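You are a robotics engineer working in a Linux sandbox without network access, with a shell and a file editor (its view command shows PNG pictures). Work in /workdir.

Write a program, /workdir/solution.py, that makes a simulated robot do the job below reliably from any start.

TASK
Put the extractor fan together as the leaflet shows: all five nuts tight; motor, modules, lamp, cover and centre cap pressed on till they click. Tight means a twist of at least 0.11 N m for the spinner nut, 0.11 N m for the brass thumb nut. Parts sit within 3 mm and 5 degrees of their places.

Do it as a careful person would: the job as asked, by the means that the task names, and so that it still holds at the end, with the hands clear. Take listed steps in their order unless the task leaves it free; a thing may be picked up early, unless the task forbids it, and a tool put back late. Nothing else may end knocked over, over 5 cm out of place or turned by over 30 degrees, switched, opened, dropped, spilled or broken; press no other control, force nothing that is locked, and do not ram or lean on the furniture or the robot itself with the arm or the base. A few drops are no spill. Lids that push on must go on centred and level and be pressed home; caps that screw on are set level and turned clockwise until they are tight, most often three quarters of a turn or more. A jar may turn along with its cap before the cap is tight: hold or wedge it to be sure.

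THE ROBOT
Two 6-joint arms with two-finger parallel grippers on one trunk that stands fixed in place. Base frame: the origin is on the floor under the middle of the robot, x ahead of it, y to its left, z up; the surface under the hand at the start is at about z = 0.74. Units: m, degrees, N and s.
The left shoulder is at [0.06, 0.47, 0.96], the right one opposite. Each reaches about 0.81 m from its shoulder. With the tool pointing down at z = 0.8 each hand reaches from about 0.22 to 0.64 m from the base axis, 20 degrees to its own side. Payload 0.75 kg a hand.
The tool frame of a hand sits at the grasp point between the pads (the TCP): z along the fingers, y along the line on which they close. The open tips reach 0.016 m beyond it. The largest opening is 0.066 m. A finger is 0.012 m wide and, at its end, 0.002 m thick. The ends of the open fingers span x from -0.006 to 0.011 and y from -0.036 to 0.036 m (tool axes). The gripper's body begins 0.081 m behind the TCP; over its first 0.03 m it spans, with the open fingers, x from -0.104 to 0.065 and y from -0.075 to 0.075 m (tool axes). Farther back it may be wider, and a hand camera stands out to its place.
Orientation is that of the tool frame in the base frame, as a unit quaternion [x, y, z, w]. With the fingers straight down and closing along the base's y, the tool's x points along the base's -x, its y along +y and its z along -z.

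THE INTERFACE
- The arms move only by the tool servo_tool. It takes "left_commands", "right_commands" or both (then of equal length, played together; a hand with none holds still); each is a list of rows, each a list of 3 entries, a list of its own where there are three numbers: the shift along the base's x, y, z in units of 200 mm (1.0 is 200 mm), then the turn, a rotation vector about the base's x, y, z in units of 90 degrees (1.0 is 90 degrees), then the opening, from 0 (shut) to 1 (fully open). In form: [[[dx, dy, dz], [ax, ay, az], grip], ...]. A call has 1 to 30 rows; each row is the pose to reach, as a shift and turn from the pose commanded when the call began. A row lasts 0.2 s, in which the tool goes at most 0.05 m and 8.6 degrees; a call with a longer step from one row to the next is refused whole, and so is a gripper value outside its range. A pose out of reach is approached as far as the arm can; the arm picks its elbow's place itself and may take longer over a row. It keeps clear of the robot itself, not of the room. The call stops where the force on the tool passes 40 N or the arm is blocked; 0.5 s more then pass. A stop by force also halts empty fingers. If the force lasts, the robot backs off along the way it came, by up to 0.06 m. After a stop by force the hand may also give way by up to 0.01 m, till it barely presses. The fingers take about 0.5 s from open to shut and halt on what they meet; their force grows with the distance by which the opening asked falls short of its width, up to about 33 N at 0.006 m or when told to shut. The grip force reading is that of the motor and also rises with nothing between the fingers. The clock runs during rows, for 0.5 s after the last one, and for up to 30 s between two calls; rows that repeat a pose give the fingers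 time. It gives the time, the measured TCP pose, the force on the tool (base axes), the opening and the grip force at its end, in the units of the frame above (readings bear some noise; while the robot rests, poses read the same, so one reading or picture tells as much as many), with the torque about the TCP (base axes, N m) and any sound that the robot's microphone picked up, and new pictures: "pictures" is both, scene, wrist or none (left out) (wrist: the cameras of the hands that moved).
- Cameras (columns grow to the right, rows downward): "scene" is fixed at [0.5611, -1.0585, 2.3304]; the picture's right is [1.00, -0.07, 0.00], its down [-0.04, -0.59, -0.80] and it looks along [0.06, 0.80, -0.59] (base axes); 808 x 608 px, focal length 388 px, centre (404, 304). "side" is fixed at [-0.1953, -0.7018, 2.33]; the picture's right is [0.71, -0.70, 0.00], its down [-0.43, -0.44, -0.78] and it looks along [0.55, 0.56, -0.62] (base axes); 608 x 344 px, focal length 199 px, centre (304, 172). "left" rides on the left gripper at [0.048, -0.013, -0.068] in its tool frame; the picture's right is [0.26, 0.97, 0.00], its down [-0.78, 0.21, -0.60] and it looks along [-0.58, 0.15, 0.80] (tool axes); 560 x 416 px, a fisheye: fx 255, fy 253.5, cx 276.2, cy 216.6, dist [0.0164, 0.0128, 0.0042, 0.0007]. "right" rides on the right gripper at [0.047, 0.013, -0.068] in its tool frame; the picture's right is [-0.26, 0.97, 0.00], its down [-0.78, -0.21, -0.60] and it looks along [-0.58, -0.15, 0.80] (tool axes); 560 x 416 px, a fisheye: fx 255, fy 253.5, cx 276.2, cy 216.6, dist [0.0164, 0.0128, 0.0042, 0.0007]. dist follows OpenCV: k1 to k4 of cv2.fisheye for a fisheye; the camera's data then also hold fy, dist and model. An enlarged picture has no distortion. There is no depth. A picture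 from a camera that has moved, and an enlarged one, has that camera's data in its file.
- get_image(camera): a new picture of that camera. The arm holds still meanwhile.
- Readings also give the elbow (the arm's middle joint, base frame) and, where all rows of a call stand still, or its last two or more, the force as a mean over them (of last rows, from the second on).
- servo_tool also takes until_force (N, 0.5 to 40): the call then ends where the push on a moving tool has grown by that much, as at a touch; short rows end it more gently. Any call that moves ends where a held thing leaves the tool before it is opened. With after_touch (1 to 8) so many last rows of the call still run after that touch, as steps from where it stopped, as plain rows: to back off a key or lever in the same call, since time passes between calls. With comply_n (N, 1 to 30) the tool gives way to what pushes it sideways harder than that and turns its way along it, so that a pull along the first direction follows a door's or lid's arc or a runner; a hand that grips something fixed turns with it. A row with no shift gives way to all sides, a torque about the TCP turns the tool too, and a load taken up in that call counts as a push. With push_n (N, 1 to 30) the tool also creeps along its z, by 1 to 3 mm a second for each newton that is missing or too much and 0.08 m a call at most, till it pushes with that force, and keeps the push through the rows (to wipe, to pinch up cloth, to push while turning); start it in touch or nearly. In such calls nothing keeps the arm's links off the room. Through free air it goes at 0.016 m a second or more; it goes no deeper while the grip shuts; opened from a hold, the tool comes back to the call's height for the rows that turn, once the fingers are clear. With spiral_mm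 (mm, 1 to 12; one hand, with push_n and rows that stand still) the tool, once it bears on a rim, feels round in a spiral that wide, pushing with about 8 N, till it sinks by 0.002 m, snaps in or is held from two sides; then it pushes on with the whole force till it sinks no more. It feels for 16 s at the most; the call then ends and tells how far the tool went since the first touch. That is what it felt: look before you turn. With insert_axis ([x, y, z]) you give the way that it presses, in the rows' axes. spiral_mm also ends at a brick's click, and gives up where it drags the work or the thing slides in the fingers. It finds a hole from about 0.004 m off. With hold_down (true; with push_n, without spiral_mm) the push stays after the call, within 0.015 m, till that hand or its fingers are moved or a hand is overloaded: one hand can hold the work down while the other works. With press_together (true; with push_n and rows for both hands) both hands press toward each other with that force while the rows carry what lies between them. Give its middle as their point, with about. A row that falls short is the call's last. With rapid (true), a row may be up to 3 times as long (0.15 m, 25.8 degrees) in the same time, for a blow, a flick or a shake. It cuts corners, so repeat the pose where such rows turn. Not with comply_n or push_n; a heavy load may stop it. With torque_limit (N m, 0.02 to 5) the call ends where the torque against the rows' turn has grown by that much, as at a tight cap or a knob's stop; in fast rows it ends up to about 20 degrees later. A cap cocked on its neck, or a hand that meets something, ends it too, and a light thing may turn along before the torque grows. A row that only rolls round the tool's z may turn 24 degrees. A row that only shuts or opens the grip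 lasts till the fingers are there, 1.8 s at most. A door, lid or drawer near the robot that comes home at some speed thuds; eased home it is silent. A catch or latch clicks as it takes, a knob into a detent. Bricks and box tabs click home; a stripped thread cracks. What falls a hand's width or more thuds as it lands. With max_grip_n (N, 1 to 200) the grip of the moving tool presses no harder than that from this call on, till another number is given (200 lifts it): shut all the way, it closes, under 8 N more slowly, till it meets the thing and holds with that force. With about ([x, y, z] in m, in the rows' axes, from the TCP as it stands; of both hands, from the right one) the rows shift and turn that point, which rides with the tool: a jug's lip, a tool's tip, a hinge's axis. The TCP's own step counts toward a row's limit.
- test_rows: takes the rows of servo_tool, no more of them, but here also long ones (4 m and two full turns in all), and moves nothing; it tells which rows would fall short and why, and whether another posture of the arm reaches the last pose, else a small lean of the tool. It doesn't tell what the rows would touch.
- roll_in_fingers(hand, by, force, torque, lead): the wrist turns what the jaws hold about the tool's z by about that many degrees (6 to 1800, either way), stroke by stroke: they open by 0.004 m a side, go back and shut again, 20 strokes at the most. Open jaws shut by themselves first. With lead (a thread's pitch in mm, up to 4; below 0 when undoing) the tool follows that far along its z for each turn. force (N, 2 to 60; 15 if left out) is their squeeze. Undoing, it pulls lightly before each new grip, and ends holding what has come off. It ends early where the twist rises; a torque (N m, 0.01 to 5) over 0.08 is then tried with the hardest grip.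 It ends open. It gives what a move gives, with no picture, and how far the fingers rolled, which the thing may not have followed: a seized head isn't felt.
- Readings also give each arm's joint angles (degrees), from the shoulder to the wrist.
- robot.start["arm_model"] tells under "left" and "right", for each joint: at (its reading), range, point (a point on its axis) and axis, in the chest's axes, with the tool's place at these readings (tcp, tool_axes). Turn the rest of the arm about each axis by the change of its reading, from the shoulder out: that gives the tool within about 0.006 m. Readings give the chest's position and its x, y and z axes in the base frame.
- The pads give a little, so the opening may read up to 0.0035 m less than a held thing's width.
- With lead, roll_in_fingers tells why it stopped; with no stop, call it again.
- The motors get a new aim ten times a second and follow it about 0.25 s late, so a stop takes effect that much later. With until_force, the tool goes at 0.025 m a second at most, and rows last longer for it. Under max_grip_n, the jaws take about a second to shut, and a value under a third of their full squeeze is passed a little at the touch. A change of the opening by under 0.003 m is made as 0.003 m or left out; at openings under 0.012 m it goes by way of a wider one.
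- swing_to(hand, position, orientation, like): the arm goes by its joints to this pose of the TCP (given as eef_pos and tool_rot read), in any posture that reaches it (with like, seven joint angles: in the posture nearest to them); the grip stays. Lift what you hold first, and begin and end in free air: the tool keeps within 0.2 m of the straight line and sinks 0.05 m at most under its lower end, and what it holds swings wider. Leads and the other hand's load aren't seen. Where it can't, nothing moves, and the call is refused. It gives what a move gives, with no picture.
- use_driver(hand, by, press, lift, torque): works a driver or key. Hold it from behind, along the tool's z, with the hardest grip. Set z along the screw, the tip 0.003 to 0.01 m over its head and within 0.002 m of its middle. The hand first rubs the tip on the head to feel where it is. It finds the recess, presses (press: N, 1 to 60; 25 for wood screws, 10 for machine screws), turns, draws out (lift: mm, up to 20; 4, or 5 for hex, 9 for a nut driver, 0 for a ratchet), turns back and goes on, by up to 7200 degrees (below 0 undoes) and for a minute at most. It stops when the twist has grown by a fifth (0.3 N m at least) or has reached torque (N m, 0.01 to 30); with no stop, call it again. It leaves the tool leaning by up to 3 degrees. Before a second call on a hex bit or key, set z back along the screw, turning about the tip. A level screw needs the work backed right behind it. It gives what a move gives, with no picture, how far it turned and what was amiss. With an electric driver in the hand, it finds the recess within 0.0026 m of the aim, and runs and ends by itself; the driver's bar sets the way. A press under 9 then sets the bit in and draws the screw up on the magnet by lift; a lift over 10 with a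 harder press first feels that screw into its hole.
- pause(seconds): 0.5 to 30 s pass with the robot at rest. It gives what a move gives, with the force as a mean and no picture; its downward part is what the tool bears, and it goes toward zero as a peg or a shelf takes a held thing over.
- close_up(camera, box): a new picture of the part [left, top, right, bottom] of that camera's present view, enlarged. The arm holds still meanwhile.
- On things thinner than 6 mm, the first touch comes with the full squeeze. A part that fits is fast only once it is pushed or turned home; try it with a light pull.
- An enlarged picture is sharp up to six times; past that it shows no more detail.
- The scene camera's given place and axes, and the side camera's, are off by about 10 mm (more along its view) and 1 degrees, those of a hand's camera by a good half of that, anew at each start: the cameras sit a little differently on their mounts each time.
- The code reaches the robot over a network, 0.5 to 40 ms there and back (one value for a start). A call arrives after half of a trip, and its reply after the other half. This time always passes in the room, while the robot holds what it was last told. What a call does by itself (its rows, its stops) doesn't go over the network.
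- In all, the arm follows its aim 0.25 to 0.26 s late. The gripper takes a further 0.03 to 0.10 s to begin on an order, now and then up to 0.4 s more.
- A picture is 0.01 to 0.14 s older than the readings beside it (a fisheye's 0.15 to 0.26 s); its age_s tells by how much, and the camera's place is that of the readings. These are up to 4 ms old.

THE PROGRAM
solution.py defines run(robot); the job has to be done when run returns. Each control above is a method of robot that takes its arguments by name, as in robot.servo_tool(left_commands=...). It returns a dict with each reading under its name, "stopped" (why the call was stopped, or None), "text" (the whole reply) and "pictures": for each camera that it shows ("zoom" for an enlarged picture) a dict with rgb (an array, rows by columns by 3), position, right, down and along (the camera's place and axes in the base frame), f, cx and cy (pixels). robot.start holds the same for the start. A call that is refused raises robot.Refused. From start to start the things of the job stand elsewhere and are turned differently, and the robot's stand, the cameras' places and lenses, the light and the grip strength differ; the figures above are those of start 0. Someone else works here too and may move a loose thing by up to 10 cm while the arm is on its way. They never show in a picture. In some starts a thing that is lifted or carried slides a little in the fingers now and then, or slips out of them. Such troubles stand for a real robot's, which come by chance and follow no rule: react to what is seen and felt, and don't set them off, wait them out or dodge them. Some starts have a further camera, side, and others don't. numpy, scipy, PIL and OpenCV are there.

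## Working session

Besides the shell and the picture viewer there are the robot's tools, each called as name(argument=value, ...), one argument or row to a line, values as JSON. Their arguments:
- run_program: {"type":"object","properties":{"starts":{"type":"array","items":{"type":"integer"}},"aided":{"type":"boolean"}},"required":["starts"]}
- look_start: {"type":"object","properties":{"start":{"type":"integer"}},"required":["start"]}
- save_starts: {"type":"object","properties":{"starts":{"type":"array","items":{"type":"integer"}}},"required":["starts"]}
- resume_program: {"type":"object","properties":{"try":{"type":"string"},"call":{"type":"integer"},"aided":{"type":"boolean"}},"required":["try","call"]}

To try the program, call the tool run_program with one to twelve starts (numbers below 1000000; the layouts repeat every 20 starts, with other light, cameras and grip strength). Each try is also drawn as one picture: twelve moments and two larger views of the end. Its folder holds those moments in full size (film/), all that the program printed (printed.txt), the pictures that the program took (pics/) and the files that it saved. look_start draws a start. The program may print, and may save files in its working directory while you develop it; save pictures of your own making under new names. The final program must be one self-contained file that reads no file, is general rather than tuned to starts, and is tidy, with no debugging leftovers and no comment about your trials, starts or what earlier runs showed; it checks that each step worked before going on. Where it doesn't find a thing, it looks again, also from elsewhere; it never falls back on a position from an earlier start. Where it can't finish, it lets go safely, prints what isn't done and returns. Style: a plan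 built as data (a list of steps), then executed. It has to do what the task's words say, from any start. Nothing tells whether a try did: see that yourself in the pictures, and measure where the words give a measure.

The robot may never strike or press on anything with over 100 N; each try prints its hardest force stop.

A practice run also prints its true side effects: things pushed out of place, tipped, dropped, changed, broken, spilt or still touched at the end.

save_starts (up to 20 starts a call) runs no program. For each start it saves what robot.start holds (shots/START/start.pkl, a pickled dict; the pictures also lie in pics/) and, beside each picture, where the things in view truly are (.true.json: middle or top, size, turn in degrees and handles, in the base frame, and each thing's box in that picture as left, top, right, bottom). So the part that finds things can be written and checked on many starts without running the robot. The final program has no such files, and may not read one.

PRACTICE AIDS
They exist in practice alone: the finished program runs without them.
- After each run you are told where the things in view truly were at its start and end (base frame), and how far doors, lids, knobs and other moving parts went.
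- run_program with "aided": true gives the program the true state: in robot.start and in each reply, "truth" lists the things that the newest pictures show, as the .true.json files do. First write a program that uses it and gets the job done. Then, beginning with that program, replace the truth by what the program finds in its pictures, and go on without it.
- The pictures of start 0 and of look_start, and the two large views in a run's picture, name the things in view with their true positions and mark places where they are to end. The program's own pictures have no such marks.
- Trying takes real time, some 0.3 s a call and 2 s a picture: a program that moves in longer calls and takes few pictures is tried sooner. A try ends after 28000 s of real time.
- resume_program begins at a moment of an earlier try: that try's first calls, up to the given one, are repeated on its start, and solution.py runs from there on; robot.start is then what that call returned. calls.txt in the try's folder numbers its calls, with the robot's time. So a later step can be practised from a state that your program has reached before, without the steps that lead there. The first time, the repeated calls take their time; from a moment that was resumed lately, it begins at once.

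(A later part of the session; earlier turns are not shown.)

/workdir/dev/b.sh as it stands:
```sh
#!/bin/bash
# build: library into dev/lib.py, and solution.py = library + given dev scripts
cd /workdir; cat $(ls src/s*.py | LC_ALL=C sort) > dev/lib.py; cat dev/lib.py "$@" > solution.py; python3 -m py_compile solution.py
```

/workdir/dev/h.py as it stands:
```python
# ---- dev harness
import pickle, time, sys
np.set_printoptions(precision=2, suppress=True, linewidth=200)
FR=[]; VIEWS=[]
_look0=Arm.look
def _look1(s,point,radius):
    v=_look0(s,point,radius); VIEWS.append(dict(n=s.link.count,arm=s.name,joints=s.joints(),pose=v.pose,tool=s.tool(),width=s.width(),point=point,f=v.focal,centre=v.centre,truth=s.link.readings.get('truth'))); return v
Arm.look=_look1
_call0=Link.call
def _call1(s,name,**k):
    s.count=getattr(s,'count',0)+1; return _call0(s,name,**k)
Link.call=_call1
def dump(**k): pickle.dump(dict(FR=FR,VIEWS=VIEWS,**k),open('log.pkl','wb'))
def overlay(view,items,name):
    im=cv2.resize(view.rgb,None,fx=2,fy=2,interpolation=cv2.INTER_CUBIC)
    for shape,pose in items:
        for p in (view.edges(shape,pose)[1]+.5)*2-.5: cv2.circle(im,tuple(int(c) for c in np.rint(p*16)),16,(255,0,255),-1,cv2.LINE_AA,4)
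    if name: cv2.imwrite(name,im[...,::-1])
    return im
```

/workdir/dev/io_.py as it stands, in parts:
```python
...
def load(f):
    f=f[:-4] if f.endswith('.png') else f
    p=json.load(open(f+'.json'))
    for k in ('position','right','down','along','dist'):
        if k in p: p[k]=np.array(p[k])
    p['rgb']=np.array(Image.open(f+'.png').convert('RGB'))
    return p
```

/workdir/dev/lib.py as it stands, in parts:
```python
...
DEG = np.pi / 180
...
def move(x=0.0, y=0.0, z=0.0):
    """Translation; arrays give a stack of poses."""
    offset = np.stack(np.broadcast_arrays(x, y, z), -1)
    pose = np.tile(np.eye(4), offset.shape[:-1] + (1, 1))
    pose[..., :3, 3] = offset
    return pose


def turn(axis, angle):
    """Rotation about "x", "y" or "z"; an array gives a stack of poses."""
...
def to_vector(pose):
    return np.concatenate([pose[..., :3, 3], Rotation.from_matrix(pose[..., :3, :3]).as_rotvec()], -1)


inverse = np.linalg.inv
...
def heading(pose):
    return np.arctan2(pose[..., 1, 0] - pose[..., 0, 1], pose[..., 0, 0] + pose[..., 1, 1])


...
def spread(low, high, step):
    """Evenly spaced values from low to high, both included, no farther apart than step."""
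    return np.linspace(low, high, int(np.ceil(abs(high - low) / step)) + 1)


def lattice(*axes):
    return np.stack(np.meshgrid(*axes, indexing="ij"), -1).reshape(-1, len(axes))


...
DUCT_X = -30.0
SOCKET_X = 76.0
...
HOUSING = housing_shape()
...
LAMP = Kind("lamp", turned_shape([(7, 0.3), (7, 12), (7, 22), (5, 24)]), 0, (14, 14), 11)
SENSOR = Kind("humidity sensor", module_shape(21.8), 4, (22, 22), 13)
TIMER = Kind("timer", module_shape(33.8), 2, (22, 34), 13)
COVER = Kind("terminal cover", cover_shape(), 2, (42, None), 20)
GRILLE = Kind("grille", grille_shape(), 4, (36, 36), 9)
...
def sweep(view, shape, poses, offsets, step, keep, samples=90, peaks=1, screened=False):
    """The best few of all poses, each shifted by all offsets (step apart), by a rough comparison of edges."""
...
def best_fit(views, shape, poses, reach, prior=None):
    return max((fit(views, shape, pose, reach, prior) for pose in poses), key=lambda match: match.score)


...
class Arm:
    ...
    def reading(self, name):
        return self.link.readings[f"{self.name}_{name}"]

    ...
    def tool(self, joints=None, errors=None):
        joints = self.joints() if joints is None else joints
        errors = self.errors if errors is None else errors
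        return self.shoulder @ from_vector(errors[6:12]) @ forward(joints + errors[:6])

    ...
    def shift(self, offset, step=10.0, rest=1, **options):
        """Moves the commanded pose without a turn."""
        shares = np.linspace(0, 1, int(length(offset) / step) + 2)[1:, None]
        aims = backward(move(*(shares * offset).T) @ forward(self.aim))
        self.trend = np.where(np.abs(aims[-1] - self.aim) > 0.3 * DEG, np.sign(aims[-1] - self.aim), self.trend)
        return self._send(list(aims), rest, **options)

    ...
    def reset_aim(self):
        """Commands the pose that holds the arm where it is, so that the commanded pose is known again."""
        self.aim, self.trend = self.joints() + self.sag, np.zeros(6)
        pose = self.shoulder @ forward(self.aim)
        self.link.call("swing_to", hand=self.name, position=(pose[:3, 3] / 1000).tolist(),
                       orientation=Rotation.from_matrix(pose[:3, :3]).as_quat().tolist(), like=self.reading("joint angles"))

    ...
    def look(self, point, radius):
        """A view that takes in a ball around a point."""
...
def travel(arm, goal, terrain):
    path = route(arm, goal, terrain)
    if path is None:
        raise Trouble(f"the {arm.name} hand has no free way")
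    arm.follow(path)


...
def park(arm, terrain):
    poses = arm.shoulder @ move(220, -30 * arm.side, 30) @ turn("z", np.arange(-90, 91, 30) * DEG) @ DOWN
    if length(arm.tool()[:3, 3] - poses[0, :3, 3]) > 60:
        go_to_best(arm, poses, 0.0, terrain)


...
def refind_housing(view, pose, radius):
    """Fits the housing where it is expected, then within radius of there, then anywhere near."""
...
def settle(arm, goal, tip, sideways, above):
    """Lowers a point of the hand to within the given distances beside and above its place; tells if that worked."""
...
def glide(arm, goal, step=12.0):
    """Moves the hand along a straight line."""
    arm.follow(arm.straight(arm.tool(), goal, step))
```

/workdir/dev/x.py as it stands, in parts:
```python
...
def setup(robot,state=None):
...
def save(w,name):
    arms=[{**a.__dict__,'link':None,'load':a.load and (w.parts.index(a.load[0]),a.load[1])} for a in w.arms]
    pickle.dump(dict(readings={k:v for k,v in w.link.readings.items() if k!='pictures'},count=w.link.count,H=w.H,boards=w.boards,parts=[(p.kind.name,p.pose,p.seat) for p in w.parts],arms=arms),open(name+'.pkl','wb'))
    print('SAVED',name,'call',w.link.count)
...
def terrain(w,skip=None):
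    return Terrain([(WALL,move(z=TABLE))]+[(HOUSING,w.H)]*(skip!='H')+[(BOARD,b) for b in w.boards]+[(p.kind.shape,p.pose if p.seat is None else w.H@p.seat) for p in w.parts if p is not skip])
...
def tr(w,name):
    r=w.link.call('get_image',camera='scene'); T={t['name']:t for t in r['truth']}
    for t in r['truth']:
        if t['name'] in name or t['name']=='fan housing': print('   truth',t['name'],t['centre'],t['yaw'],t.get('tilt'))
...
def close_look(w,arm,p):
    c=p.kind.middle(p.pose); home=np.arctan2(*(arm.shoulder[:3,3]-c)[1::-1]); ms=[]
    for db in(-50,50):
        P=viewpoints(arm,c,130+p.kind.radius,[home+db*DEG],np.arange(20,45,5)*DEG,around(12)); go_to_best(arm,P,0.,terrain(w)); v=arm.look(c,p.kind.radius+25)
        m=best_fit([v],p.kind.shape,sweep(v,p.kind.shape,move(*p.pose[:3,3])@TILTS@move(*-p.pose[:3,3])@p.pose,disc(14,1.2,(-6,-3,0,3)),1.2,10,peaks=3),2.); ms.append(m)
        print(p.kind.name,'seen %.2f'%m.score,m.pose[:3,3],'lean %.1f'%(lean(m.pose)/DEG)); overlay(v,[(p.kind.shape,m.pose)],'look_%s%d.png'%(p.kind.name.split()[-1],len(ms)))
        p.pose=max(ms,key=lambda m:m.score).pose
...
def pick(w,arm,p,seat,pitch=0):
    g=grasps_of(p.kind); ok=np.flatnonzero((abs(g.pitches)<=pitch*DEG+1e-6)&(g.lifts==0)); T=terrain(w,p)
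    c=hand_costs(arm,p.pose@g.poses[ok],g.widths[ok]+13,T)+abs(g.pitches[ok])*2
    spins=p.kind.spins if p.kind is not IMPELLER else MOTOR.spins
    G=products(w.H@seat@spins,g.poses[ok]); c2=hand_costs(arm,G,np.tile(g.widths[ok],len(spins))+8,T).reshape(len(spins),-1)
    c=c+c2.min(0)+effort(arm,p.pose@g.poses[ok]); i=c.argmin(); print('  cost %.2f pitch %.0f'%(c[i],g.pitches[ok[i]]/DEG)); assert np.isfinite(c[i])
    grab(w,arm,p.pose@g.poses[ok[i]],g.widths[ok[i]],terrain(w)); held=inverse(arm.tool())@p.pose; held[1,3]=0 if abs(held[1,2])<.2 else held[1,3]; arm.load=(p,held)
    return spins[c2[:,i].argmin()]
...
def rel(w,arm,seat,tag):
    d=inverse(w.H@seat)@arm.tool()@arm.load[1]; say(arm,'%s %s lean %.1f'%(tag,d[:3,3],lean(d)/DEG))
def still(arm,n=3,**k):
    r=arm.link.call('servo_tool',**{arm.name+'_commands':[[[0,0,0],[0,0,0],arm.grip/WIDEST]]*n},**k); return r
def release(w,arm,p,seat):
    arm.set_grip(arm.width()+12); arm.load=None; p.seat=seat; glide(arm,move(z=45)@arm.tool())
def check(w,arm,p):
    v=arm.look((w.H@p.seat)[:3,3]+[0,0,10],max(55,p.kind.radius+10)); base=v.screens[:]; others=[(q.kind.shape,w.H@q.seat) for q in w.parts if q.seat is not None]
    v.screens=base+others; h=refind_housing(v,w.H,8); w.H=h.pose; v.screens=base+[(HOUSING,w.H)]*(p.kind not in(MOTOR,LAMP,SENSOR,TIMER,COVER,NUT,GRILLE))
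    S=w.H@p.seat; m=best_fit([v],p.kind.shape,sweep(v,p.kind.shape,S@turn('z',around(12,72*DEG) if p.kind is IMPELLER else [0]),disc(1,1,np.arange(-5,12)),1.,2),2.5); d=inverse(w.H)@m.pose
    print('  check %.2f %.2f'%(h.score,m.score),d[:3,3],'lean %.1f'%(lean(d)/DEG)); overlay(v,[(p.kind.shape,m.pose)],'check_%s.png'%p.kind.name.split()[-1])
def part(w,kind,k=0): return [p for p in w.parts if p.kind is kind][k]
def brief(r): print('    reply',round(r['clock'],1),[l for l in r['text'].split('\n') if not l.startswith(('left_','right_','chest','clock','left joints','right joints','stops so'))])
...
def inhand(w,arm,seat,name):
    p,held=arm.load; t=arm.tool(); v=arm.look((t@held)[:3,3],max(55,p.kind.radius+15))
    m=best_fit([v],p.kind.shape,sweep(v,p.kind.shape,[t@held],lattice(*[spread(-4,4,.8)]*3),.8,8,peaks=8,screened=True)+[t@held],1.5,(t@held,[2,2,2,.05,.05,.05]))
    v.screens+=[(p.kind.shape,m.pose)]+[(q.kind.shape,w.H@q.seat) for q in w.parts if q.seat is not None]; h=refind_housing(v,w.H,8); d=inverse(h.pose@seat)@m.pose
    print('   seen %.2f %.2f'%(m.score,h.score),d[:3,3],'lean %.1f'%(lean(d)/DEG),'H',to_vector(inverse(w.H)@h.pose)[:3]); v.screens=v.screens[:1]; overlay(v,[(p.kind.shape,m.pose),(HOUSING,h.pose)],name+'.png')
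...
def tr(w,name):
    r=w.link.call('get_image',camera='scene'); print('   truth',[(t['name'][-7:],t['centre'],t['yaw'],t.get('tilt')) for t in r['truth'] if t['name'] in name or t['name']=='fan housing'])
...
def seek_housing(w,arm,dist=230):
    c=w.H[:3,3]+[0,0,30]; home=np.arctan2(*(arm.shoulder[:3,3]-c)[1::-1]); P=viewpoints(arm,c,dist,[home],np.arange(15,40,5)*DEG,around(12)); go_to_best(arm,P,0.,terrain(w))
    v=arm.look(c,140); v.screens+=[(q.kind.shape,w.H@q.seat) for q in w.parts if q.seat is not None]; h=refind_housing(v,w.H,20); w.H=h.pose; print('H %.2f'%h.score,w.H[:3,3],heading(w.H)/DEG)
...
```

```bash
cd /workdir; head -c 5000 runs/035_start0/printed.txt
```

```text
the left hand stopped: stopped in row 5 (left hand): the torque grew by the amount asked; the commanded pose is now the measured one [0.07, -0.1, -0.18] -85.70043114170981
   truth [('housing', [0.379, -0.023, 0.779], -62.0, 0), ('n motor', [0.365, 0.004, 0.778], 42.0, 0), ('ner nut', [0.365, 0.004, 0.81], -153.0, 0)]
H 0.69 [368.1  -26.02 740.44] -62.426222259971496
SAVED sp_done call 167
lamp seen 0.62 [ 515.71 -370.61  748.74] lean 0.4
lamp seen 0.63 [ 515.88 -370.62  748.82] lean 0.6
  cost 0.10 pitch 0
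   grip miss [ 0.43 -0.13 -1.11] F [-2.3, -1.6, 3.0] w 12.4
  hover part 0.69 [ 0.02 -0.49 -0.29] [-0.06  0.66  0.  ] housing 0.58 [-0.07  0.7  -0.25] [ 0.17 -0.   -0.08]
   again [ 0.55 -0.88  7.65] lean 0.2 F [0.6, 1.7, 3.1] w 12.4
   again [-1.06 -0.38  7.24] lean 0.1 F [-3.7, -6.0, 2.5] w 12.4
   again [-0.14 -1.1   7.16] lean 0.3 F [-5.4, -5.3, 3.3] w 12.4
   aligned [-0.14  0.24 27.9 ] lean 0.2 F [3.1, 3.2, 5.7] w 12.4
SAVED lamp_hover call 212
   down  [-0.73  0.3  26.91] lean 0.2 F [2.9, 2.4, 5.4] w 12.4
   down  [-0.67  0.17 24.72] lean 0.2 F [3.5, 2.6, 4.7] w 12.4
   down  [-0.87  0.26 23.72] lean 0.2 F [3.4, 2.9, 5.3] w 12.4
   down  [-0.76  0.26 22.02] lean 0.2 F [3.1, 2.8, 5.1] w 12.4
   down  [-1.74  0.   20.52] lean 0.2 F [2.5, 2.1, 5.2] w 12.4
   down  [-1.69  0.03 19.31] lean 0.3 F [3.0, 2.9, 4.6] w 12.4
   down  [-1.68 -0.07 18.21] lean 0.3 F [2.7, 2.9, 5.3] w 12.4
   down  [-2.2  -0.53 16.32] lean 0.2 F [1.9, 3.7, 4.7] w 12.4
   down  [-2.28 -0.94 14.62] lean 0.2 F [2.0, 1.9, 4.6] w 12.4
   down  [-2.27 -1.04 13.43] lean 0.2 F [0.2, 1.5, 5.0] w 12.4
   down  [-2.55 -0.94 11.44] lean 0.1 F [0.2, 0.4, 4.4] w 12.4
   down  [-2.73 -1.16  9.24] lean 0.1 F [0.1, -0.3, 4.4] w 12.4
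   down  [-2.73 -1.16  7.64] lean 0.1 F [0.3, 1.0, 5.3] w 12.4
   down  [-2.48 -1.2   7.34] lean 0.2 F [0.7, 0.0, 6.1] w 12.4
   down  [-1.48 -0.37  6.51] lean 0.4 F [2.1, 2.0, 8.0] w 12.4
   down  [-1.28 -0.26  6.31] lean 0.4 F [0.6, 0.2, 7.5] w 12.4
  check 0.55 0.71 [ 76.22 -57.81  11.31] lean 0.3
humidity sensor seen 0.70 [ 310.14 -424.63  748.43] lean 1.2
humidity sensor seen 0.77 [ 309.66 -424.26  749.43] lean 0.7
  cost 0.63 pitch 0
   grip miss [ 0.19 -0.21  0.11] F [1.8, -0.7, 4.6] w 20.8
  hover part 0.67 [-0.22  0.14 -0.51] [ 0.27 -0.02 -0.74] housing 0.64 [ 0.06 -0.96  0.14] [0.25 0.14 0.16]
   again [0.39 1.46 7.47] lean 0.1 F [-1.3, -0.6, 2.4] w 20.8
   again [-1.36 -1.21  7.58] lean 0.1 F [-12.5, -12.7, 2.9] w 20.8
   again [-1.87 -0.5   7.6 ] lean 0.3 F [-0.6, -3.2, 5.4] w 20.8
   aligned [ 2.67  1.67 29.88] lean 0.8 F [-5.8, -5.4, 3.4] w 20.8
SAVED sensor_hover call 269
   down  [ 3.03  1.71 29.08] lean 0.8 F [-6.5, -7.8, 3.6] w 20.8
   down  [ 3.29  1.78 27.48] lean 0.8 F [-5.8, -6.5, 3.6] w 20.8
   down  [ 3.33  1.86 26.48] lean 0.8 F [-6.1, -7.0, 3.9] w 20.8
   down  [ 3.68  1.66 24.68] lean 0.8 F [-6.2, -7.2, 3.1] w 20.8
   down  [ 3.73  1.96 22.98] lean 0.8 F [-7.2, -7.3, 4.1] w 20.8
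   down  [ 3.99  1.81 21.78] lean 0.8 F [-7.2, -7.9, 2.7] w 20.8
   down  [ 5.07  2.03 21.54] lean 1.2 F [-3.7, -3.8, 4.9] w 20.8
   down  [ 4.85  2.01 19.56] lean 1.0 F [-4.1, -4.6, 3.9] w 20.8
   down  [ 5.25  2.14 19.14] lean 1.2 F [-1.9, -1.9, 2.8] w 20.8
   down  [ 5.07  2.22 17.05] lean 1.2 F [-1.3, -2.6, 3.6] w 20.8
   down  [ 5.51  2.42 15.84] lean 1.2 F [-0.8, -0.9, 3.8] w 20.8
   down  [ 5.15  2.15 14.35] lean 1.2 F [-1.0, -2.5, 3.6] w 20.8
   down  [ 5.52  2.56 13.34] lean 1.3 F [-0.4, -0.5, 4.6] w 20.8
   down  [ 5.84  2.67 12.93] lean 1.4 F [1.9, 2.6, 4.7] w 20.8
   down  [ 6.06  2.65 10.73] lean 1.4 F [0.8, 1.1, 4.3] w 20.8
   down  [6.06 2.85 9.35] lean 1.3 F [0.9, 0.2, 4.1] w 20.8
  check 0.57 0.22 [78.52 -8.4  10.96] lean 1.3
timer seen 0.70 [ 389.15 -195.31  748.95] lean 0.6
timer seen 0.70 [ 389.46 -195.85  749.07] lean 0.5
  cost 1.08 pitch 0
   grip miss [ 0.91  0.28 -0.28] F [-3.3, -1.1, 6.1] w 32.9
  hover part 0.73 [-0.07 -0.29 -0.29] [0.25 0.55 0.05] housing 0.61 [ 0.08 -0.51 -0.6 ] [-0.66 -0.02  0.04]
   aligned [-0.   -0.39  8.  ] lean 0.6 F [6.4, 8.9, 9.5] w 32.9
SAVED timer_hover call 304
   down  [-0.4  -0.07  7.59] lean 0.8 F [3.7, 3.5, 3.5] w 32.9
   down  [-0.4  -0.07  7.39] lean 0.8 F [4.6, 4.2, 5.6] w 32.9
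   down  [-0.45  0.06  7.19] lean 0.8 F [3.5, 3.3, 4.1] w 32.9
   down  [-0.47  0.12  6.88] lean 0.9 F [2.0, 2.5, 5.8] w 32.9
   down  [-0.56  0.16  6.48] lean 0.9 F [1.1, 0.4, 7.3] w 32.9
   down  [-0.57  0.15  5.87] lean 1.0 F [5.4, 3.9, 9.2] w 32.9
   down  [-0.57  0.15  5.67] lean 1.0 F [3.7, 2.9, 9.1] w 32.9
   down  [-0.65  0.2   5.47] lean 1.0 F [3.1, 2.5, 10.5] w 32.9
   down  [-0.74  0.47  5.17] lean 1.0 F [1.4, 0.5, 12.3] w 32.9
   down  [-0.74  0.47  4.97] lean 1.0 F [-0.1, -1.7, 13.5] w 32.9
   down  [-0.69  0.34  3.77] lean 1.0 F [-7.7, -8.1, 13.6] w 32.9
   down  [-0.73  0.47  3.37] lean 1.0 F [-8.6, -9.9, 16.3] w 32.9
   down  [-0.64  0.65  3.27] lean 1.0 F [-1.2, -1.7, 16.4] w 32.9
   down  [-0.69  0.78  3.05] lean 1.1 F [-4.5, -5.1, 18.0] w 32.9
   down snap [-0
```

```bash
cd /workdir; cat >> dev/x.py <<'EOF'
def where(w,arm,seat): return (inverse(w.H@seat)@arm.tool()@arm.load[1])[:3,3]
def trial(w,arm,seat,entry,off,limit=13,spiral=0):
    held=arm.load[1]; S=w.H@seat
    if arm.load[0].kind.symmetry in(0,5): S=S@turn('z',heading(inverse(S)@arm.tool()@held))
    goal=move(*((w.H@seat)[:3,:3]@np.r_[off,0]))@S@inverse(held)
    glide(arm,move(z=entry+28)@goal); glide(arm,move(z=entry+12)@goal,5); ok=settle(arm,move(z=entry+.5)@goal,held,.7,2.5); a=where(w,arm,seat); log=[]
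    for k in range(12):
        r=arm.shift(np.array([0,0,-1.5])); b=where(w,arm,seat); log.append('%.1f/%.0f'%(b[2],arm.reading('wrist_force')[2]))
        if arm.reading('wrist_force')[2]>limit or r.get('heard'): break
    print('TRIAL',off,ok,a,'->',b,' '.join(log),r.get('heard',''))
    if spiral and b[2]>entry-2:
        r=still(arm,3,push_n=8,spiral_mm=spiral); brief(r); print('    ->',where(w,arm,seat))
    arm.reset_aim()
EOF
cat > dev/e15.py <<'EOF'
def run(robot):
    w=setup(robot,'035_start0/sensor_hover'); L,R=w.arms; seat=move(SOCKET_X,-8,10); seat=seat@turn('z',np.round(heading(inverse(w.H@seat)@R.tool()@R.load[1])/(np.pi/2))*np.pi/2)
    for k,off in enumerate(((0,0),(1.2,0),(0,1.2),(-2,0),(0,-2),(2,2))):
        trial(w,R,seat,7.7,off,spiral=3); glide(R,move(z=25)@R.tool()); inhand(w,R,seat,'t%d'%k); print('     kin',where(w,R,seat))
EOF
dev/b.sh dev/h.py dev/x.py dev/e15.py
```

```text
(no output)
```

resume_program(
  try="035_start0",
  call=269,
)

```text
start 0: the program ran to its end; ended at 531 s after 116 calls; force stops 0; side effects: xf sensor is still touched; picture: runs/036_start0/film.png
truly, at the start (base frame, m): fan housing middle [0.442, -0.027, 0.779], turned -2.0 degrees; impeller middle [0.349, 0.444, 0.761], turned 164.0 degrees; fan grille middle [0.486, 0.338, 0.761], turned 177.0 degrees; fan motor middle [0.321, 0.216, 0.78], turned -125.0 degrees; spinner nut middle [0.534, 0.189, 0.758], turned 126.0 degrees; timer module middle [0.4, -0.192, 0.764], turned 178.0 degrees; humidity sensor middle [0.322, -0.421, 0.764], turned -19.0 degrees; pilot lamp middle [0.528, -0.367, 0.761], turned 161.0 degrees; terminal cover middle [0.381, -0.351, 0.767], turned -99.0 degrees; brass thumb nut middle [0.354,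 0.291, 0.755], turned 48.0 degrees; brass thumb nut middle [0.468, 0.169, 0.75], turned 173.0 degrees; brass thumb nut middle [0.531, -0.23, 0.755], turned 30.0 degrees; brass thumb nut middle [0.577, -0.34, 0.755], turned -90.0 degrees; brass centre cap middle [0.303, -0.175, 0.752], turned 33.0 degrees; fan fittings board middle [0.433, -0.327, 0.744], turned -93.0 degrees; fan parts board middle [0.435, 0.319, 0.744], turned -93.0 degrees
truly, at the end (base frame, m): fan housing middle [0.377, -0.021, 0.789], turned -62.0 degrees; impeller middle [0.363, 0.007, 0.796], turned 51.0 degrees; fan grille middle [0.486, 0.338, 0.761], turned 177.0 degrees; fan motor middle [0.362, 0.005, 0.784], turned 43.0 degrees; spinner nut middle [0.362, 0.007, 0.817], turned -152.0 degrees; timer module middle [0.4, -0.192, 0.764], turned 178.0 degrees; humidity sensor middle [0.406, -0.093, 0.78], turned 28.0 degrees; pilot lamp middle [0.362, -0.117, 0.779], turned -3.0 degrees; terminal cover middle [0.381, -0.351, 0.767], turned -99.0 degrees; brass thumb nut middle [0.354, 0.291, 0.755], turned 48.0 degrees; brass thumb nut middle [0.468, 0.169, 0.75], turned 173.0 degrees; brass centre cap middle [0.303, -0.175, 0.752], turned 33.0 degrees; fan fittings board middle [0.433, -0.327, 0.744], turned -93.0 degrees; fan parts board middle [0.435, 0.319, 0.744], turned -93.0 degrees; fan leaflet middle [0.732, 0.058, 0.873], turned -95.0 degrees
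TRIAL (0, 0) False [0.28 1.07 7.65] -> [1.49 0.88 6.33] 7.6/4 7.3/7 7.1/9 7.1/11 6.4/12 6.3/16 
    reply 426.2 ['the right tool went since the first touch: [-0.0006, -0.0007, -0.006]', 'stopped in row 3 (right hand): it sank and bears again, or is held from two sides; the commanded pose is now the measured one']
    -> [0.82 0.61 0.99]
   seen 0.67 0.62 [ 0.66  0.66 21.43] lean 1.0 H [0.   0.38 0.05]
     kin [ 1.01  0.6  21.47]
TRIAL (1.2, 0) True [0.83 0.3  7.94] -> [1.38 0.55 6.33] 7.1/3 6.8/4 6.6/7 6.6/11 6.5/10 6.4/12 6.3/15 
    reply 445.7 ['the right tool went since the first touch: [0.0, -0.0001, -0.0056]', 'stopped in row 3 (right hand): it sank and bears again, or is held from two sides; the commanded pose is now the measured one']
    -> [1.   0.7  1.01]
   seen 0.67 0.61 [ 1.31  0.9  21.23] lean 0.7 H [ 0.11  0.23 -0.03]
     kin [ 1.77  0.73 21.28]
TRIAL (0, 1.2) True [ 0.49  1.66 10.06] -> [1.06 0.55 0.65] 9.7/4 8.1/5 7.3/4 6.4/8 6.4/7 1.8/4 0.8/7 0.7/8 0.7/9 0.6/10 0.7/12 0.6/15 
   seen 0.66 0.61 [ 0.66  0.59 20.19] lean 0.4 H [0.15 0.41 0.11]
     kin [ 1.12  0.38 20.35]
TRIAL (-2, 0) True [-1.51  0.51  9.98] -> [0.52 0.98 0.44] 8.8/3 8.6/5 7.8/5 7.6/7 7.6/9 7.6/11 6.7/11 6.7/11 6.6/13 0.7/9 0.6/11 0.4/12 
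   seen 0.66 0.60 [ 1.43  1.24 22.11] lean 0.8 H [-0.46  1.07  0.4 ]
     kin [ 3.44  1.6  22.61]
TRIAL (0, -2) True [ 0.12 -1.69  8.27] -> [ 0.39 -1.96  7.55] 8.0/3 7.8/7 7.7/8 7.7/11 7.6/13 7.6/14 
    reply 507.8 ['the right tool went since the first touch: [-0.0009, 0.0023, -0.008]', 'heard: snap', 'stopped in row 3 (right hand): it sank and bears again, or is held from two sides; the commanded pose is now the measured one']
    -> [ 1.03  0.6  -0.33]
   seen 0.53 0.43 [ 47.25 167.05   8.12] lean 17.8 H [-16.75  28.54  25.01]
     kin [-2.44  0.45 11.17]
TRIAL (2, 2) True [ 1.9   1.67 10.53] -> [ 1.06  1.39 -0.04] 10.3/4 7.9/3 6.7/3 5.7/4 4.1/4 2.9/4 0.1/6 0.1/7 0.1/11 -0.0/12 -0.0/13 -0.0/14 
   seen 0.53 0.49 [71.2   9.31 35.84] lean 33.2 H [11.19 71.92 31.41]
     kin [-0.08  1.57 15.64]
```

```bash
cd /workdir; head -c 2500 runs/036_start0/printed.txt
```

```text
TRIAL (0, 0) False [0.28 1.07 7.65] -> [1.49 0.88 6.33] 7.6/4 7.3/7 7.1/9 7.1/11 6.4/12 6.3/16 
    reply 426.2 ['the right tool went since the first touch: [-0.0006, -0.0007, -0.006]', 'stopped in row 3 (right hand): it sank and bears again, or is held from two sides; the commanded pose is now the measured one']
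    -> [0.82 0.61 0.99]
   seen 0.67 0.62 [ 0.66  0.66 21.43] lean 1.0 H [0.   0.38 0.05]
     kin [ 1.01  0.6  21.47]
TRIAL (1.2, 0) True [0.83 0.3  7.94] -> [1.38 0.55 6.33] 7.1/3 6.8/4 6.6/7 6.6/11 6.5/10 6.4/12 6.3/15 
    reply 445.7 ['the right tool went since the first touch: [0.0, -0.0001, -0.0056]', 'stopped in row 3 (right hand): it sank and bears again, or is held from two sides; the commanded pose is now the measured one']
    -> [1.   0.7  1.01]
   seen 0.67 0.61 [ 1.31  0.9  21.23] lean 0.7 H [ 0.11  0.23 -0.03]
     kin [ 1.77  0.73 21.28]
TRIAL (0, 1.2) True [ 0.49  1.66 10.06] -> [1.06 0.55 0.65] 9.7/4 8.1/5 7.3/4 6.4/8 6.4/7 1.8/4 0.8/7 0.7/8 0.7/9 0.6/10 0.7/12 0.6/15 
   seen 0.66 0.61 [ 0.66  0.59 20.19] lean 0.4 H [0.15 0.41 0.11]
     kin [ 1.12  0.38 20.35]
TRIAL (-2, 0) True [-1.51  0.51  9.98] -> [0.52 0.98 0.44] 8.8/3 8.6/5 7.8/5 7.6/7 7.6/9 7.6/11 6.7/11 6.7/11 6.6/13 0.7/9 0.6/11 0.4/12 
   seen 0.66 0.60 [ 1.43  1.24 22.11] lean 0.8 H [-0.46  1.07  0.4 ]
     kin [ 3.44  1.6  22.61]
TRIAL (0, -2) True [ 0.12 -1.69  8.27] -> [ 0.39 -1.96  7.55] 8.0/3 7.8/7 7.7/8 7.7/11 7.6/13 7.6/14 
    reply 507.8 ['the right tool went since the first touch: [-0.0009, 0.0023, -0.008]', 'heard: snap', 'stopped in row 3 (right hand): it sank and bears again, or is held from two sides; the commanded pose is now the measured one']
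    -> [ 1.03  0.6  -0.33]
   seen 0.53 0.43 [ 47.25 167.05   8.12] lean 17.8 H [-16.75  28.54  25.01]
     kin [-2.44  0.45 11.17]
TRIAL (2, 2) True [ 1.9   1.67 10.53] -> [ 1.06  1.39 -0.04] 10.3/4 7.9/3 6.7/3 5.7/4 4.1/4 2.9/4 0.1/6 0.1/7 0.1/11 -0.0/12 -0.0/13 -0.0/14 
   seen 0.53 0.49 [71.2   9.31 35.84] lean 33.2 H [11.19 71.92 31.41]
     kin [-0.08  1.57 15.64]
```

```bash
cd /workdir; cat >> dev/x.py <<'EOF'
def hover(w,arm,p,seat,entry,off=(0,0),clear=0):
    held=arm.load[1]; T=terrain(w,p); travel(arm,move(z=max(entry+22,clear))@w.H@seat@inverse(held),T)
    t=arm.tool(); v=arm.look((t@held)[:3,3]+[0,0,0],max(65,p.kind.radius+15))
    prior=(t@held,[2,2,2,.05,.05,.05]); m=best_fit([v],p.kind.shape,sweep(v,p.kind.shape,t@held@turn('z',np.array([0,-2,2])*DEG),lattice(*[spread(-4,4,.8)]*3),.8,8,peaks=4,screened=True)+[t@held],1.5,prior)
    v.screens+=[(p.kind.shape,m.pose)]+[(q.kind.shape,w.H@q.seat) for q in w.parts if q.seat is not None]
    h=refind_housing(v,w.H,8); d=to_vector(inverse(w.H)@h.pose); dh=to_vector(inverse(held)@inverse(t)@m.pose)
    print('  hover part %.2f'%m.score,dh[:3],dh[3:]/DEG,'housing %.2f'%h.score,d[:3],d[3:]/DEG); v.screens=v.screens[:1]
    overlay(v,[(p.kind.shape,m.pose),(HOUSING,h.pose)],'hover_%s.png'%p.kind.name.split()[-1])
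    held=inverse(t)@m.pose; arm.load=(p,held); w.H=h.pose; S=w.H@seat
    if p.kind.symmetry in(0,5): S=S@turn('z',heading(inverse(S)@m.pose))
    goal=move(*off)@S@inverse(held)
    if clear>entry+22: glide(arm,move(z=entry+12)@goal,5)
    settle(arm,move(z=entry+.5)@goal,held,.7,2.5); rel(w,arm,seat,'aligned'); return goal
def lower(w,arm,seat,step,limit,n=14):
    log=[]; r={}
    for k in range(n):
        try: r=arm.shift(np.array([0,0,-step]))
        except Trouble as t: print(t); arm.reset_aim(); break
        b=where(w,arm,seat); log.append('%.1f/%.0f'%(b[2],arm.reading('wrist_force')[2]))
        if arm.reading('wrist_force')[2]>limit or r.get('heard'): break
    print('   lower',b,' '.join(log),r.get('heard','')); return r.get('heard')
def insert(w,arm,seat,entry,press=True):
    h=lower(w,arm,seat,2.,11)
    if not h and where(w,arm,seat)[2]>entry-2.5:
        r=still(arm,3,push_n=8,spiral_mm=3); brief(r); print('    ->',where(w,arm,seat)); arm.reset_aim(); h=r.get('heard')
    if not h and press: lower(w,arm,seat,3.,33)
    arm.reset_aim()
EOF
cat > dev/e16.py <<'EOF'
def run(robot):
    w=setup(robot,'035_start0/sp_done'); L,R=w.arms
    for kind,y in((LAMP,-58),(SENSOR,-8),(TIMER,42),(COVER,20)):
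        p=part(w,kind); seat=move(SOCKET_X,y,10); close_look(w,R,p); seat=seat@pick(w,R,p,seat); goal=hover(w,R,p,seat,7.7,clear=45*(kind is COVER)); save(w,kind.name.split()[-1]+'_hover')
        insert(w,R,seat,7.7); release(w,R,p,seat); check(w,R,p)
    tr(w,['pilot lamp','humidity sensor','timer module','terminal cover']); park(R,terrain(w)); seek_housing(w,L); save(w,'mods')
    p=part(w,GRILLE); seat=move(DUCT_X,0,64); close_look(w,L,p); seat=seat@pick(w,L,p,seat); goal=hover(w,L,p,seat,15); save(w,'grille_hover')
    insert(w,L,seat,15,False); release(w,L,p,seat); check(w,L,p); tr(w,['fan grille']); save(w,'grille')
EOF
dev/b.sh dev/h.py dev/x.py dev/e16.py
```

```text
(no output)
```

resume_program(
  try="035_start0",
  call=167,
  aided=true,
)

```text
start 0: the program ran to its end; ended at 508 s after 173 calls; force stops 0; side effects: none; picture: runs/037_start0/film.png
truly, at the start (base frame, m): fan housing middle [0.442, -0.027, 0.779], turned -2.0 degrees; impeller middle [0.349, 0.444, 0.761], turned 164.0 degrees; fan grille middle [0.486, 0.338, 0.761], turned 177.0 degrees; fan motor middle [0.321, 0.216, 0.78], turned -125.0 degrees; spinner nut middle [0.534, 0.189, 0.758], turned 126.0 degrees; timer module middle [0.4, -0.192, 0.764], turned 178.0 degrees; humidity sensor middle [0.322, -0.421, 0.764], turned -19.0 degrees; pilot lamp middle [0.528, -0.367, 0.761], turned 161.0 degrees; terminal cover middle [0.381, -0.351, 0.767], turned -99.0 degrees; brass thumb nut middle [0.354, 0.291, 0.755], turned 48.0 degrees; brass thumb nut middle [0.468, 0.169, 0.75], turned 173.0 degrees; brass thumb nut middle [0.531, -0.23, 0.755], turned 30.0 degrees; brass thumb nut middle [0.577, -0.34, 0.755], turned -90.0 degrees; brass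 centre cap middle [0.303, -0.175, 0.752], turned 33.0 degrees; fan fittings board middle [0.433, -0.327, 0.744], turned -93.0 degrees; fan parts board middle [0.435, 0.319, 0.744], turned -93.0 degrees
truly, at the end (base frame, m): fan housing middle [0.379, -0.021, 0.779], turned -61.0 degrees; impeller middle [0.366, 0.006, 0.789], turned 52.0 degrees; fan grille middle [0.364, 0.005, 0.816], turned 119.0 degrees; fan motor middle [0.365, 0.005, 0.778], turned 44.0 degrees; spinner nut middle [0.365, 0.005, 0.81], turned -151.0 degrees; timer module middle [0.453, -0.067, 0.765], turned -61.0 degrees; pilot lamp middle [0.366, -0.116, 0.762], turned -1.0 degrees; terminal cover middle [0.434, -0.078, 0.768], turned -61.0 degrees; brass thumb nut middle [0.468, 0.169, 0.75], turned 173.0 degrees; brass thumb nut middle [0.531, -0.23, 0.755], turned 30.0 degrees; brass thumb nut middle [0.577, -0.34, 0.755], turned -90.0 degrees; brass centre cap middle [0.303, -0.175, 0.752], turned 33.0 degrees; fan fittings board middle [0.433, -0.327, 0.744], turned -93.0 degrees; fan parts board middle [0.435, 0.319, 0.744], turned -93.0 degrees; fan leaflet middle [0.732, 0.058, 0.873], turned -95.0 degrees
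66  749.03] lean 0.6
timer seen 0.70 [ 389.25 -195.64  749.15] lean 0.5
  cost 1.13 pitch 0
   grip miss [0.18 0.59 0.44] F [-2.4, -3.0, 3.0] w 32.9
  hover part 0.72 [-0.2  -0.11 -0.15] [ 0.1   0.65 -0.29] housing 0.64 [-0.35 -0.57 -0.5 ] [-0.53  0.04  0.14]
   aligned [-0.23 -0.3   9.72] lean 0.6 F [-5.7, -6.7, 2.6] w 32.9
SAVED timer_hover call 254
   lower [-0.23  0.22  5.29] 7.7/3 7.4/4 6.9/7 6.4/6 5.8/9 5.6/11 5.3/13 
    reply 411.5 ['the right tool went since the first touch: [0.0001, -0.0001, -0.0052]', 'heard: snap', 'stopped in row 3 (right hand): it sank and bears again, or is held from two sides; the commanded pose is now the measured one']
    -> [-0.22 -0.01  0.2 ]
  check 0.60 0.56 [73.82 40.93  9.64] lean 4.0
terminal cover seen 0.76 [ 367.81 -354.44  749.59] lean 0.6
terminal cover seen 0.74 [ 368.54 -353.91  749.44] lean 0.2
  cost 0.59 pitch 0
   grip miss [-0.03 -0.13 -0.53] F [1.2, 1.5, 4.4] w 41.3
  hover part 0.73 [-0.5   0.29 -0.23] [0.13 0.47 0.1 ] housing 0.51 [-0.01 -0.79  1.38] [ 0.67 -0.13 -1.45]
   aligned [-0.23  0.49  7.13] lean 0.1 F [5.0, 5.7, 3.7] w 41.3
SAVED cover_hover call 285
   lower [-0.92  3.13  5.68] 6.8/4 6.3/7 6.2/9 6.1/9 5.7/11 5.7/12 
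    reply 453.3 ['the right tool went since the first touch: [-0.0013, -0.0013, -0.0064]', 'stopped in row 3 (right hand): it sank and bears again, or is held from two sides; the commanded pose is now the measured one']
    -> [-0.45  1.29 -0.41]
   lower [-1.14  3.68 -2.09] -0.3/2 -0.4/5 -0.4/8 -0.5/12 -0.9/15 -2.1/16 snap
  check 0.54 0.68 [75.95 20.47  9.92] lean 0.8
   truth [('housing', [0.379, -0.021, 0.779], -61.0, 0), (' module', [0.453, -0.067, 0.765], -61.0, 1), (' sensor', [0.409, -0.091, 0.765], 29.0, 0), ('l cover', [0.434, -0.078, 0.768], -61.0, 0)]
H 0.63 [368.95 -24.45 739.72] -61.28295374700892
SAVED mods call 307
grille seen 0.60 [478.28 332.63 749.19] lean 0.4
grille seen 0.61 [477.99 333.58 749.62] lean 0.3
  cost 0.50 pitch 0
   grip miss [-0.45  0.69 -0.96] F [5.0, -0.1, 6.6] w 40.8
  hover part 0.45 [ 0.08 -0.08 -0.47] [-0.23  0.55  0.08] housing 0.69 [-0.18  0.19  0.38] [ 0.05 -0.1   0.14]
   aligned [ 0.45  1.29 14.73] lean 0.6 F [6.5, -10.8, 3.9] w 40.8
SAVED grille_hover call 324
   lower [-0.11  0.45  0.78] 13.7/4 12.1/4 10.9/4 9.7/4 8.2/5 6.7/5 4.4/5 2.9/4 1.1/5 0.8/10 0.8/12 
  check 0.68 0.47 [-30.27  -0.58  64.54] lean 0.2
   truth [('housing', [0.379, -0.021, 0.779], -61.0, 0), (' grille', [0.364, 0.005, 0.816], 119.0, 0)]
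SAVED grille call 340
```

```bash
cd /workdir; head -c 3300 runs/037_start0/printed.txt
```

```text
lamp seen 0.63 [ 515.58 -370.75  748.72] lean 0.5
lamp seen 0.63 [ 515.79 -370.59  748.96] lean 0.7
  cost 0.10 pitch 0
   grip miss [1.62 0.05 0.56] F [-7.7, -2.4, 2.6] w 12.7
  hover part 0.68 [-0.1   0.15 -0.39] [0.05 0.27 0.  ] housing 0.61 [-0.09  0.58 -0.08] [ 0.32 -0.04  0.02]
   aligned [ 0.33  0.16 10.41] lean 0.2 F [-0.1, -0.2, 3.8] w 12.7
SAVED lamp_hover call 184
   lower [0.53 0.5  5.7 ] 8.8/5 7.1/5 6.2/7 5.9/10 5.7/14 
    reply 319.2 ['the right tool went since the first touch: [-0.0003, -0.0004, -0.005]', 'stopped in row 3 (right hand): it sank and bears again, or is held from two sides; the commanded pose is now the measured one']
    -> [0.2  0.02 0.9 ]
   lower [ 2.37  2.05 -1.18] 1.1/3 1.1/6 0.9/11 0.7/15 0.5/20 -1.2/22 snap
  check 0.54 0.69 [ 76.07 -58.08  10.1 ] lean 0.1
humidity sensor seen 0.70 [ 310.43 -424.2   748.62] lean 1.2
humidity sensor seen 0.77 [ 309.72 -424.05  749.68] lean 0.9
  cost 0.61 pitch 0
   grip miss [-0.32 -0.17 -1.16] F [2.3, -0.7, 4.3] w 20.8
  hover part 0.69 [-0.28  0.02 -0.65] [ 0.37 -0.13 -0.77] housing 0.65 [ 0.18 -1.09  0.15] [0.02 0.17 0.18]
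   aligned [ 0.22 -0.15  6.67] lean 0.2 F [3.8, 5.1, 2.4] w 20.8
SAVED sensor_hover call 223
   lower [0.74 0.2  0.66] 5.3/4 4.8/4 3.4/5 1.4/4 1.0/7 0.9/10 0.7/13 
   lower [ 0.79  0.21 -0.75] 0.5/16 -0.7/20 snap
  check 0.59 0.57 [73.72 -7.96  9.55] lean 4.5
timer seen 0.69 [ 388.98 -195.66  749.03] lean 0.6
timer seen 0.70 [ 389.25 -195.64  749.15] lean 0.5
  cost 1.13 pitch 0
   grip miss [0.18 0.59 0.44] F [-2.4, -3.0, 3.0] w 32.9
  hover part 0.72 [-0.2  -0.11 -0.15] [ 0.1   0.65 -0.29] housing 0.64 [-0.35 -0.57 -0.5 ] [-0.53  0.04  0.14]
   aligned [-0.23 -0.3   9.72] lean 0.6 F [-5.7, -6.7, 2.6] w 32.9
SAVED timer_hover call 254
   lower [-0.23  0.22  5.29] 7.7/3 7.4/4 6.9/7 6.4/6 5.8/9 5.6/11 5.3/13 
    reply 411.5 ['the right tool went since the first touch: [0.0001, -0.0001, -0.0052]', 'heard: snap', 'stopped in row 3 (right hand): it sank and bears again, or is held from two sides; the commanded pose is now the measured one']
    -> [-0.22 -0.01  0.2 ]
  check 0.60 0.56 [73.82 40.93  9.64] lean 4.0
terminal cover seen 0.76 [ 367.81 -354.44  749.59] lean 0.6
terminal cover seen 0.74 [ 368.54 -353.91  749.44] lean 0.2
  cost 0.59 pitch 0
   grip miss [-0.03 -0.13 -0.53] F [1.2, 1.5, 4.4] w 41.3
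  hover part 0.73 [-0.5   0.29 -0.23] [0.13 0.47 0.1 ] housing 0.51 [-0.01 -0.79  1.38] [ 0.67 -0.13 -1.45]
   aligned [-0.23  0.49  7.13] lean 0.1 F [5.0, 5.7, 3.7] w 41.3
SAVED cover_hover call 285
   lower [-0.92  3.13  5.68] 6.8/4 6.3/7 6.2/9 6.1/9 5.7/11 5.7/12 
    reply 453.3 ['the right tool went since the first touch: [-0.0013, -0.0013, -0.0064]', 'stopped in row 3 (right hand): it sank and bears again, or is held from two sides; the commanded pose is now the measured one']
    -> [-0.45  1.29 -0.41]
   lower [-1.14  3.68 -2.09] -0.3/2 -0.4/5 -0.4/8 -0.5/12 -0.9/15 -2.1/16 snap
  check 0.54 0.68 [75.95 20.47  9.92] lean 0.8
   truth [('housing', [0.379, -0.021, 0.779], -61.0, 0), (' module', [0.453, -0.067, 0.765], -61.0, 1), (' sensor', [0.409, -0.091, 0.765], 29.0, 0), ('l cover', [0.434, -0.078, 0.768], -61.0, 0)]
H 0.63 [368.95 -24.45 739.72] -61.28295374700892
SAVED mods call 307
grille seen 0.60 [478.28 332.63 749.19] lean 0.4
grille
```

```bash
cd /workdir; cat dev/mont.py; rm -f pics/a.png; python3 dev/mont.py pics/a.png 2 760 0 runs/037_start0/look_grille1.png runs/037_start0/look_grille2.png runs/037_start0/hover_grille.png runs/037_start0/check_grille.png
```

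```text
import sys,glob,os
from PIL import Image,ImageDraw
def mont(files,out,cols=4,size=380,rot=0):
    rows=(len(files)+cols-1)//cols
    W=Image.new('RGB',(cols*size,rows*size))
    for i,f in enumerate(files):
        m=Image.open(f).convert('RGB').rotate(rot); s=size/max(m.size); m=m.resize((int(m.size[0]*s),int(m.size[1]*s)),Image.LANCZOS)
        ImageDraw.Draw(m).text((3,3),os.path.basename(f)[:-4],fill=(255,0,255))
        W.paste(m,((i%cols)*size,(i//cols)*size))
    W.save(out)
if __name__=='__main__':
    mont(sys.argv[5:],sys.argv[1],int(sys.argv[2]),int(sys.argv[3]),int(sys.argv[4]))
```

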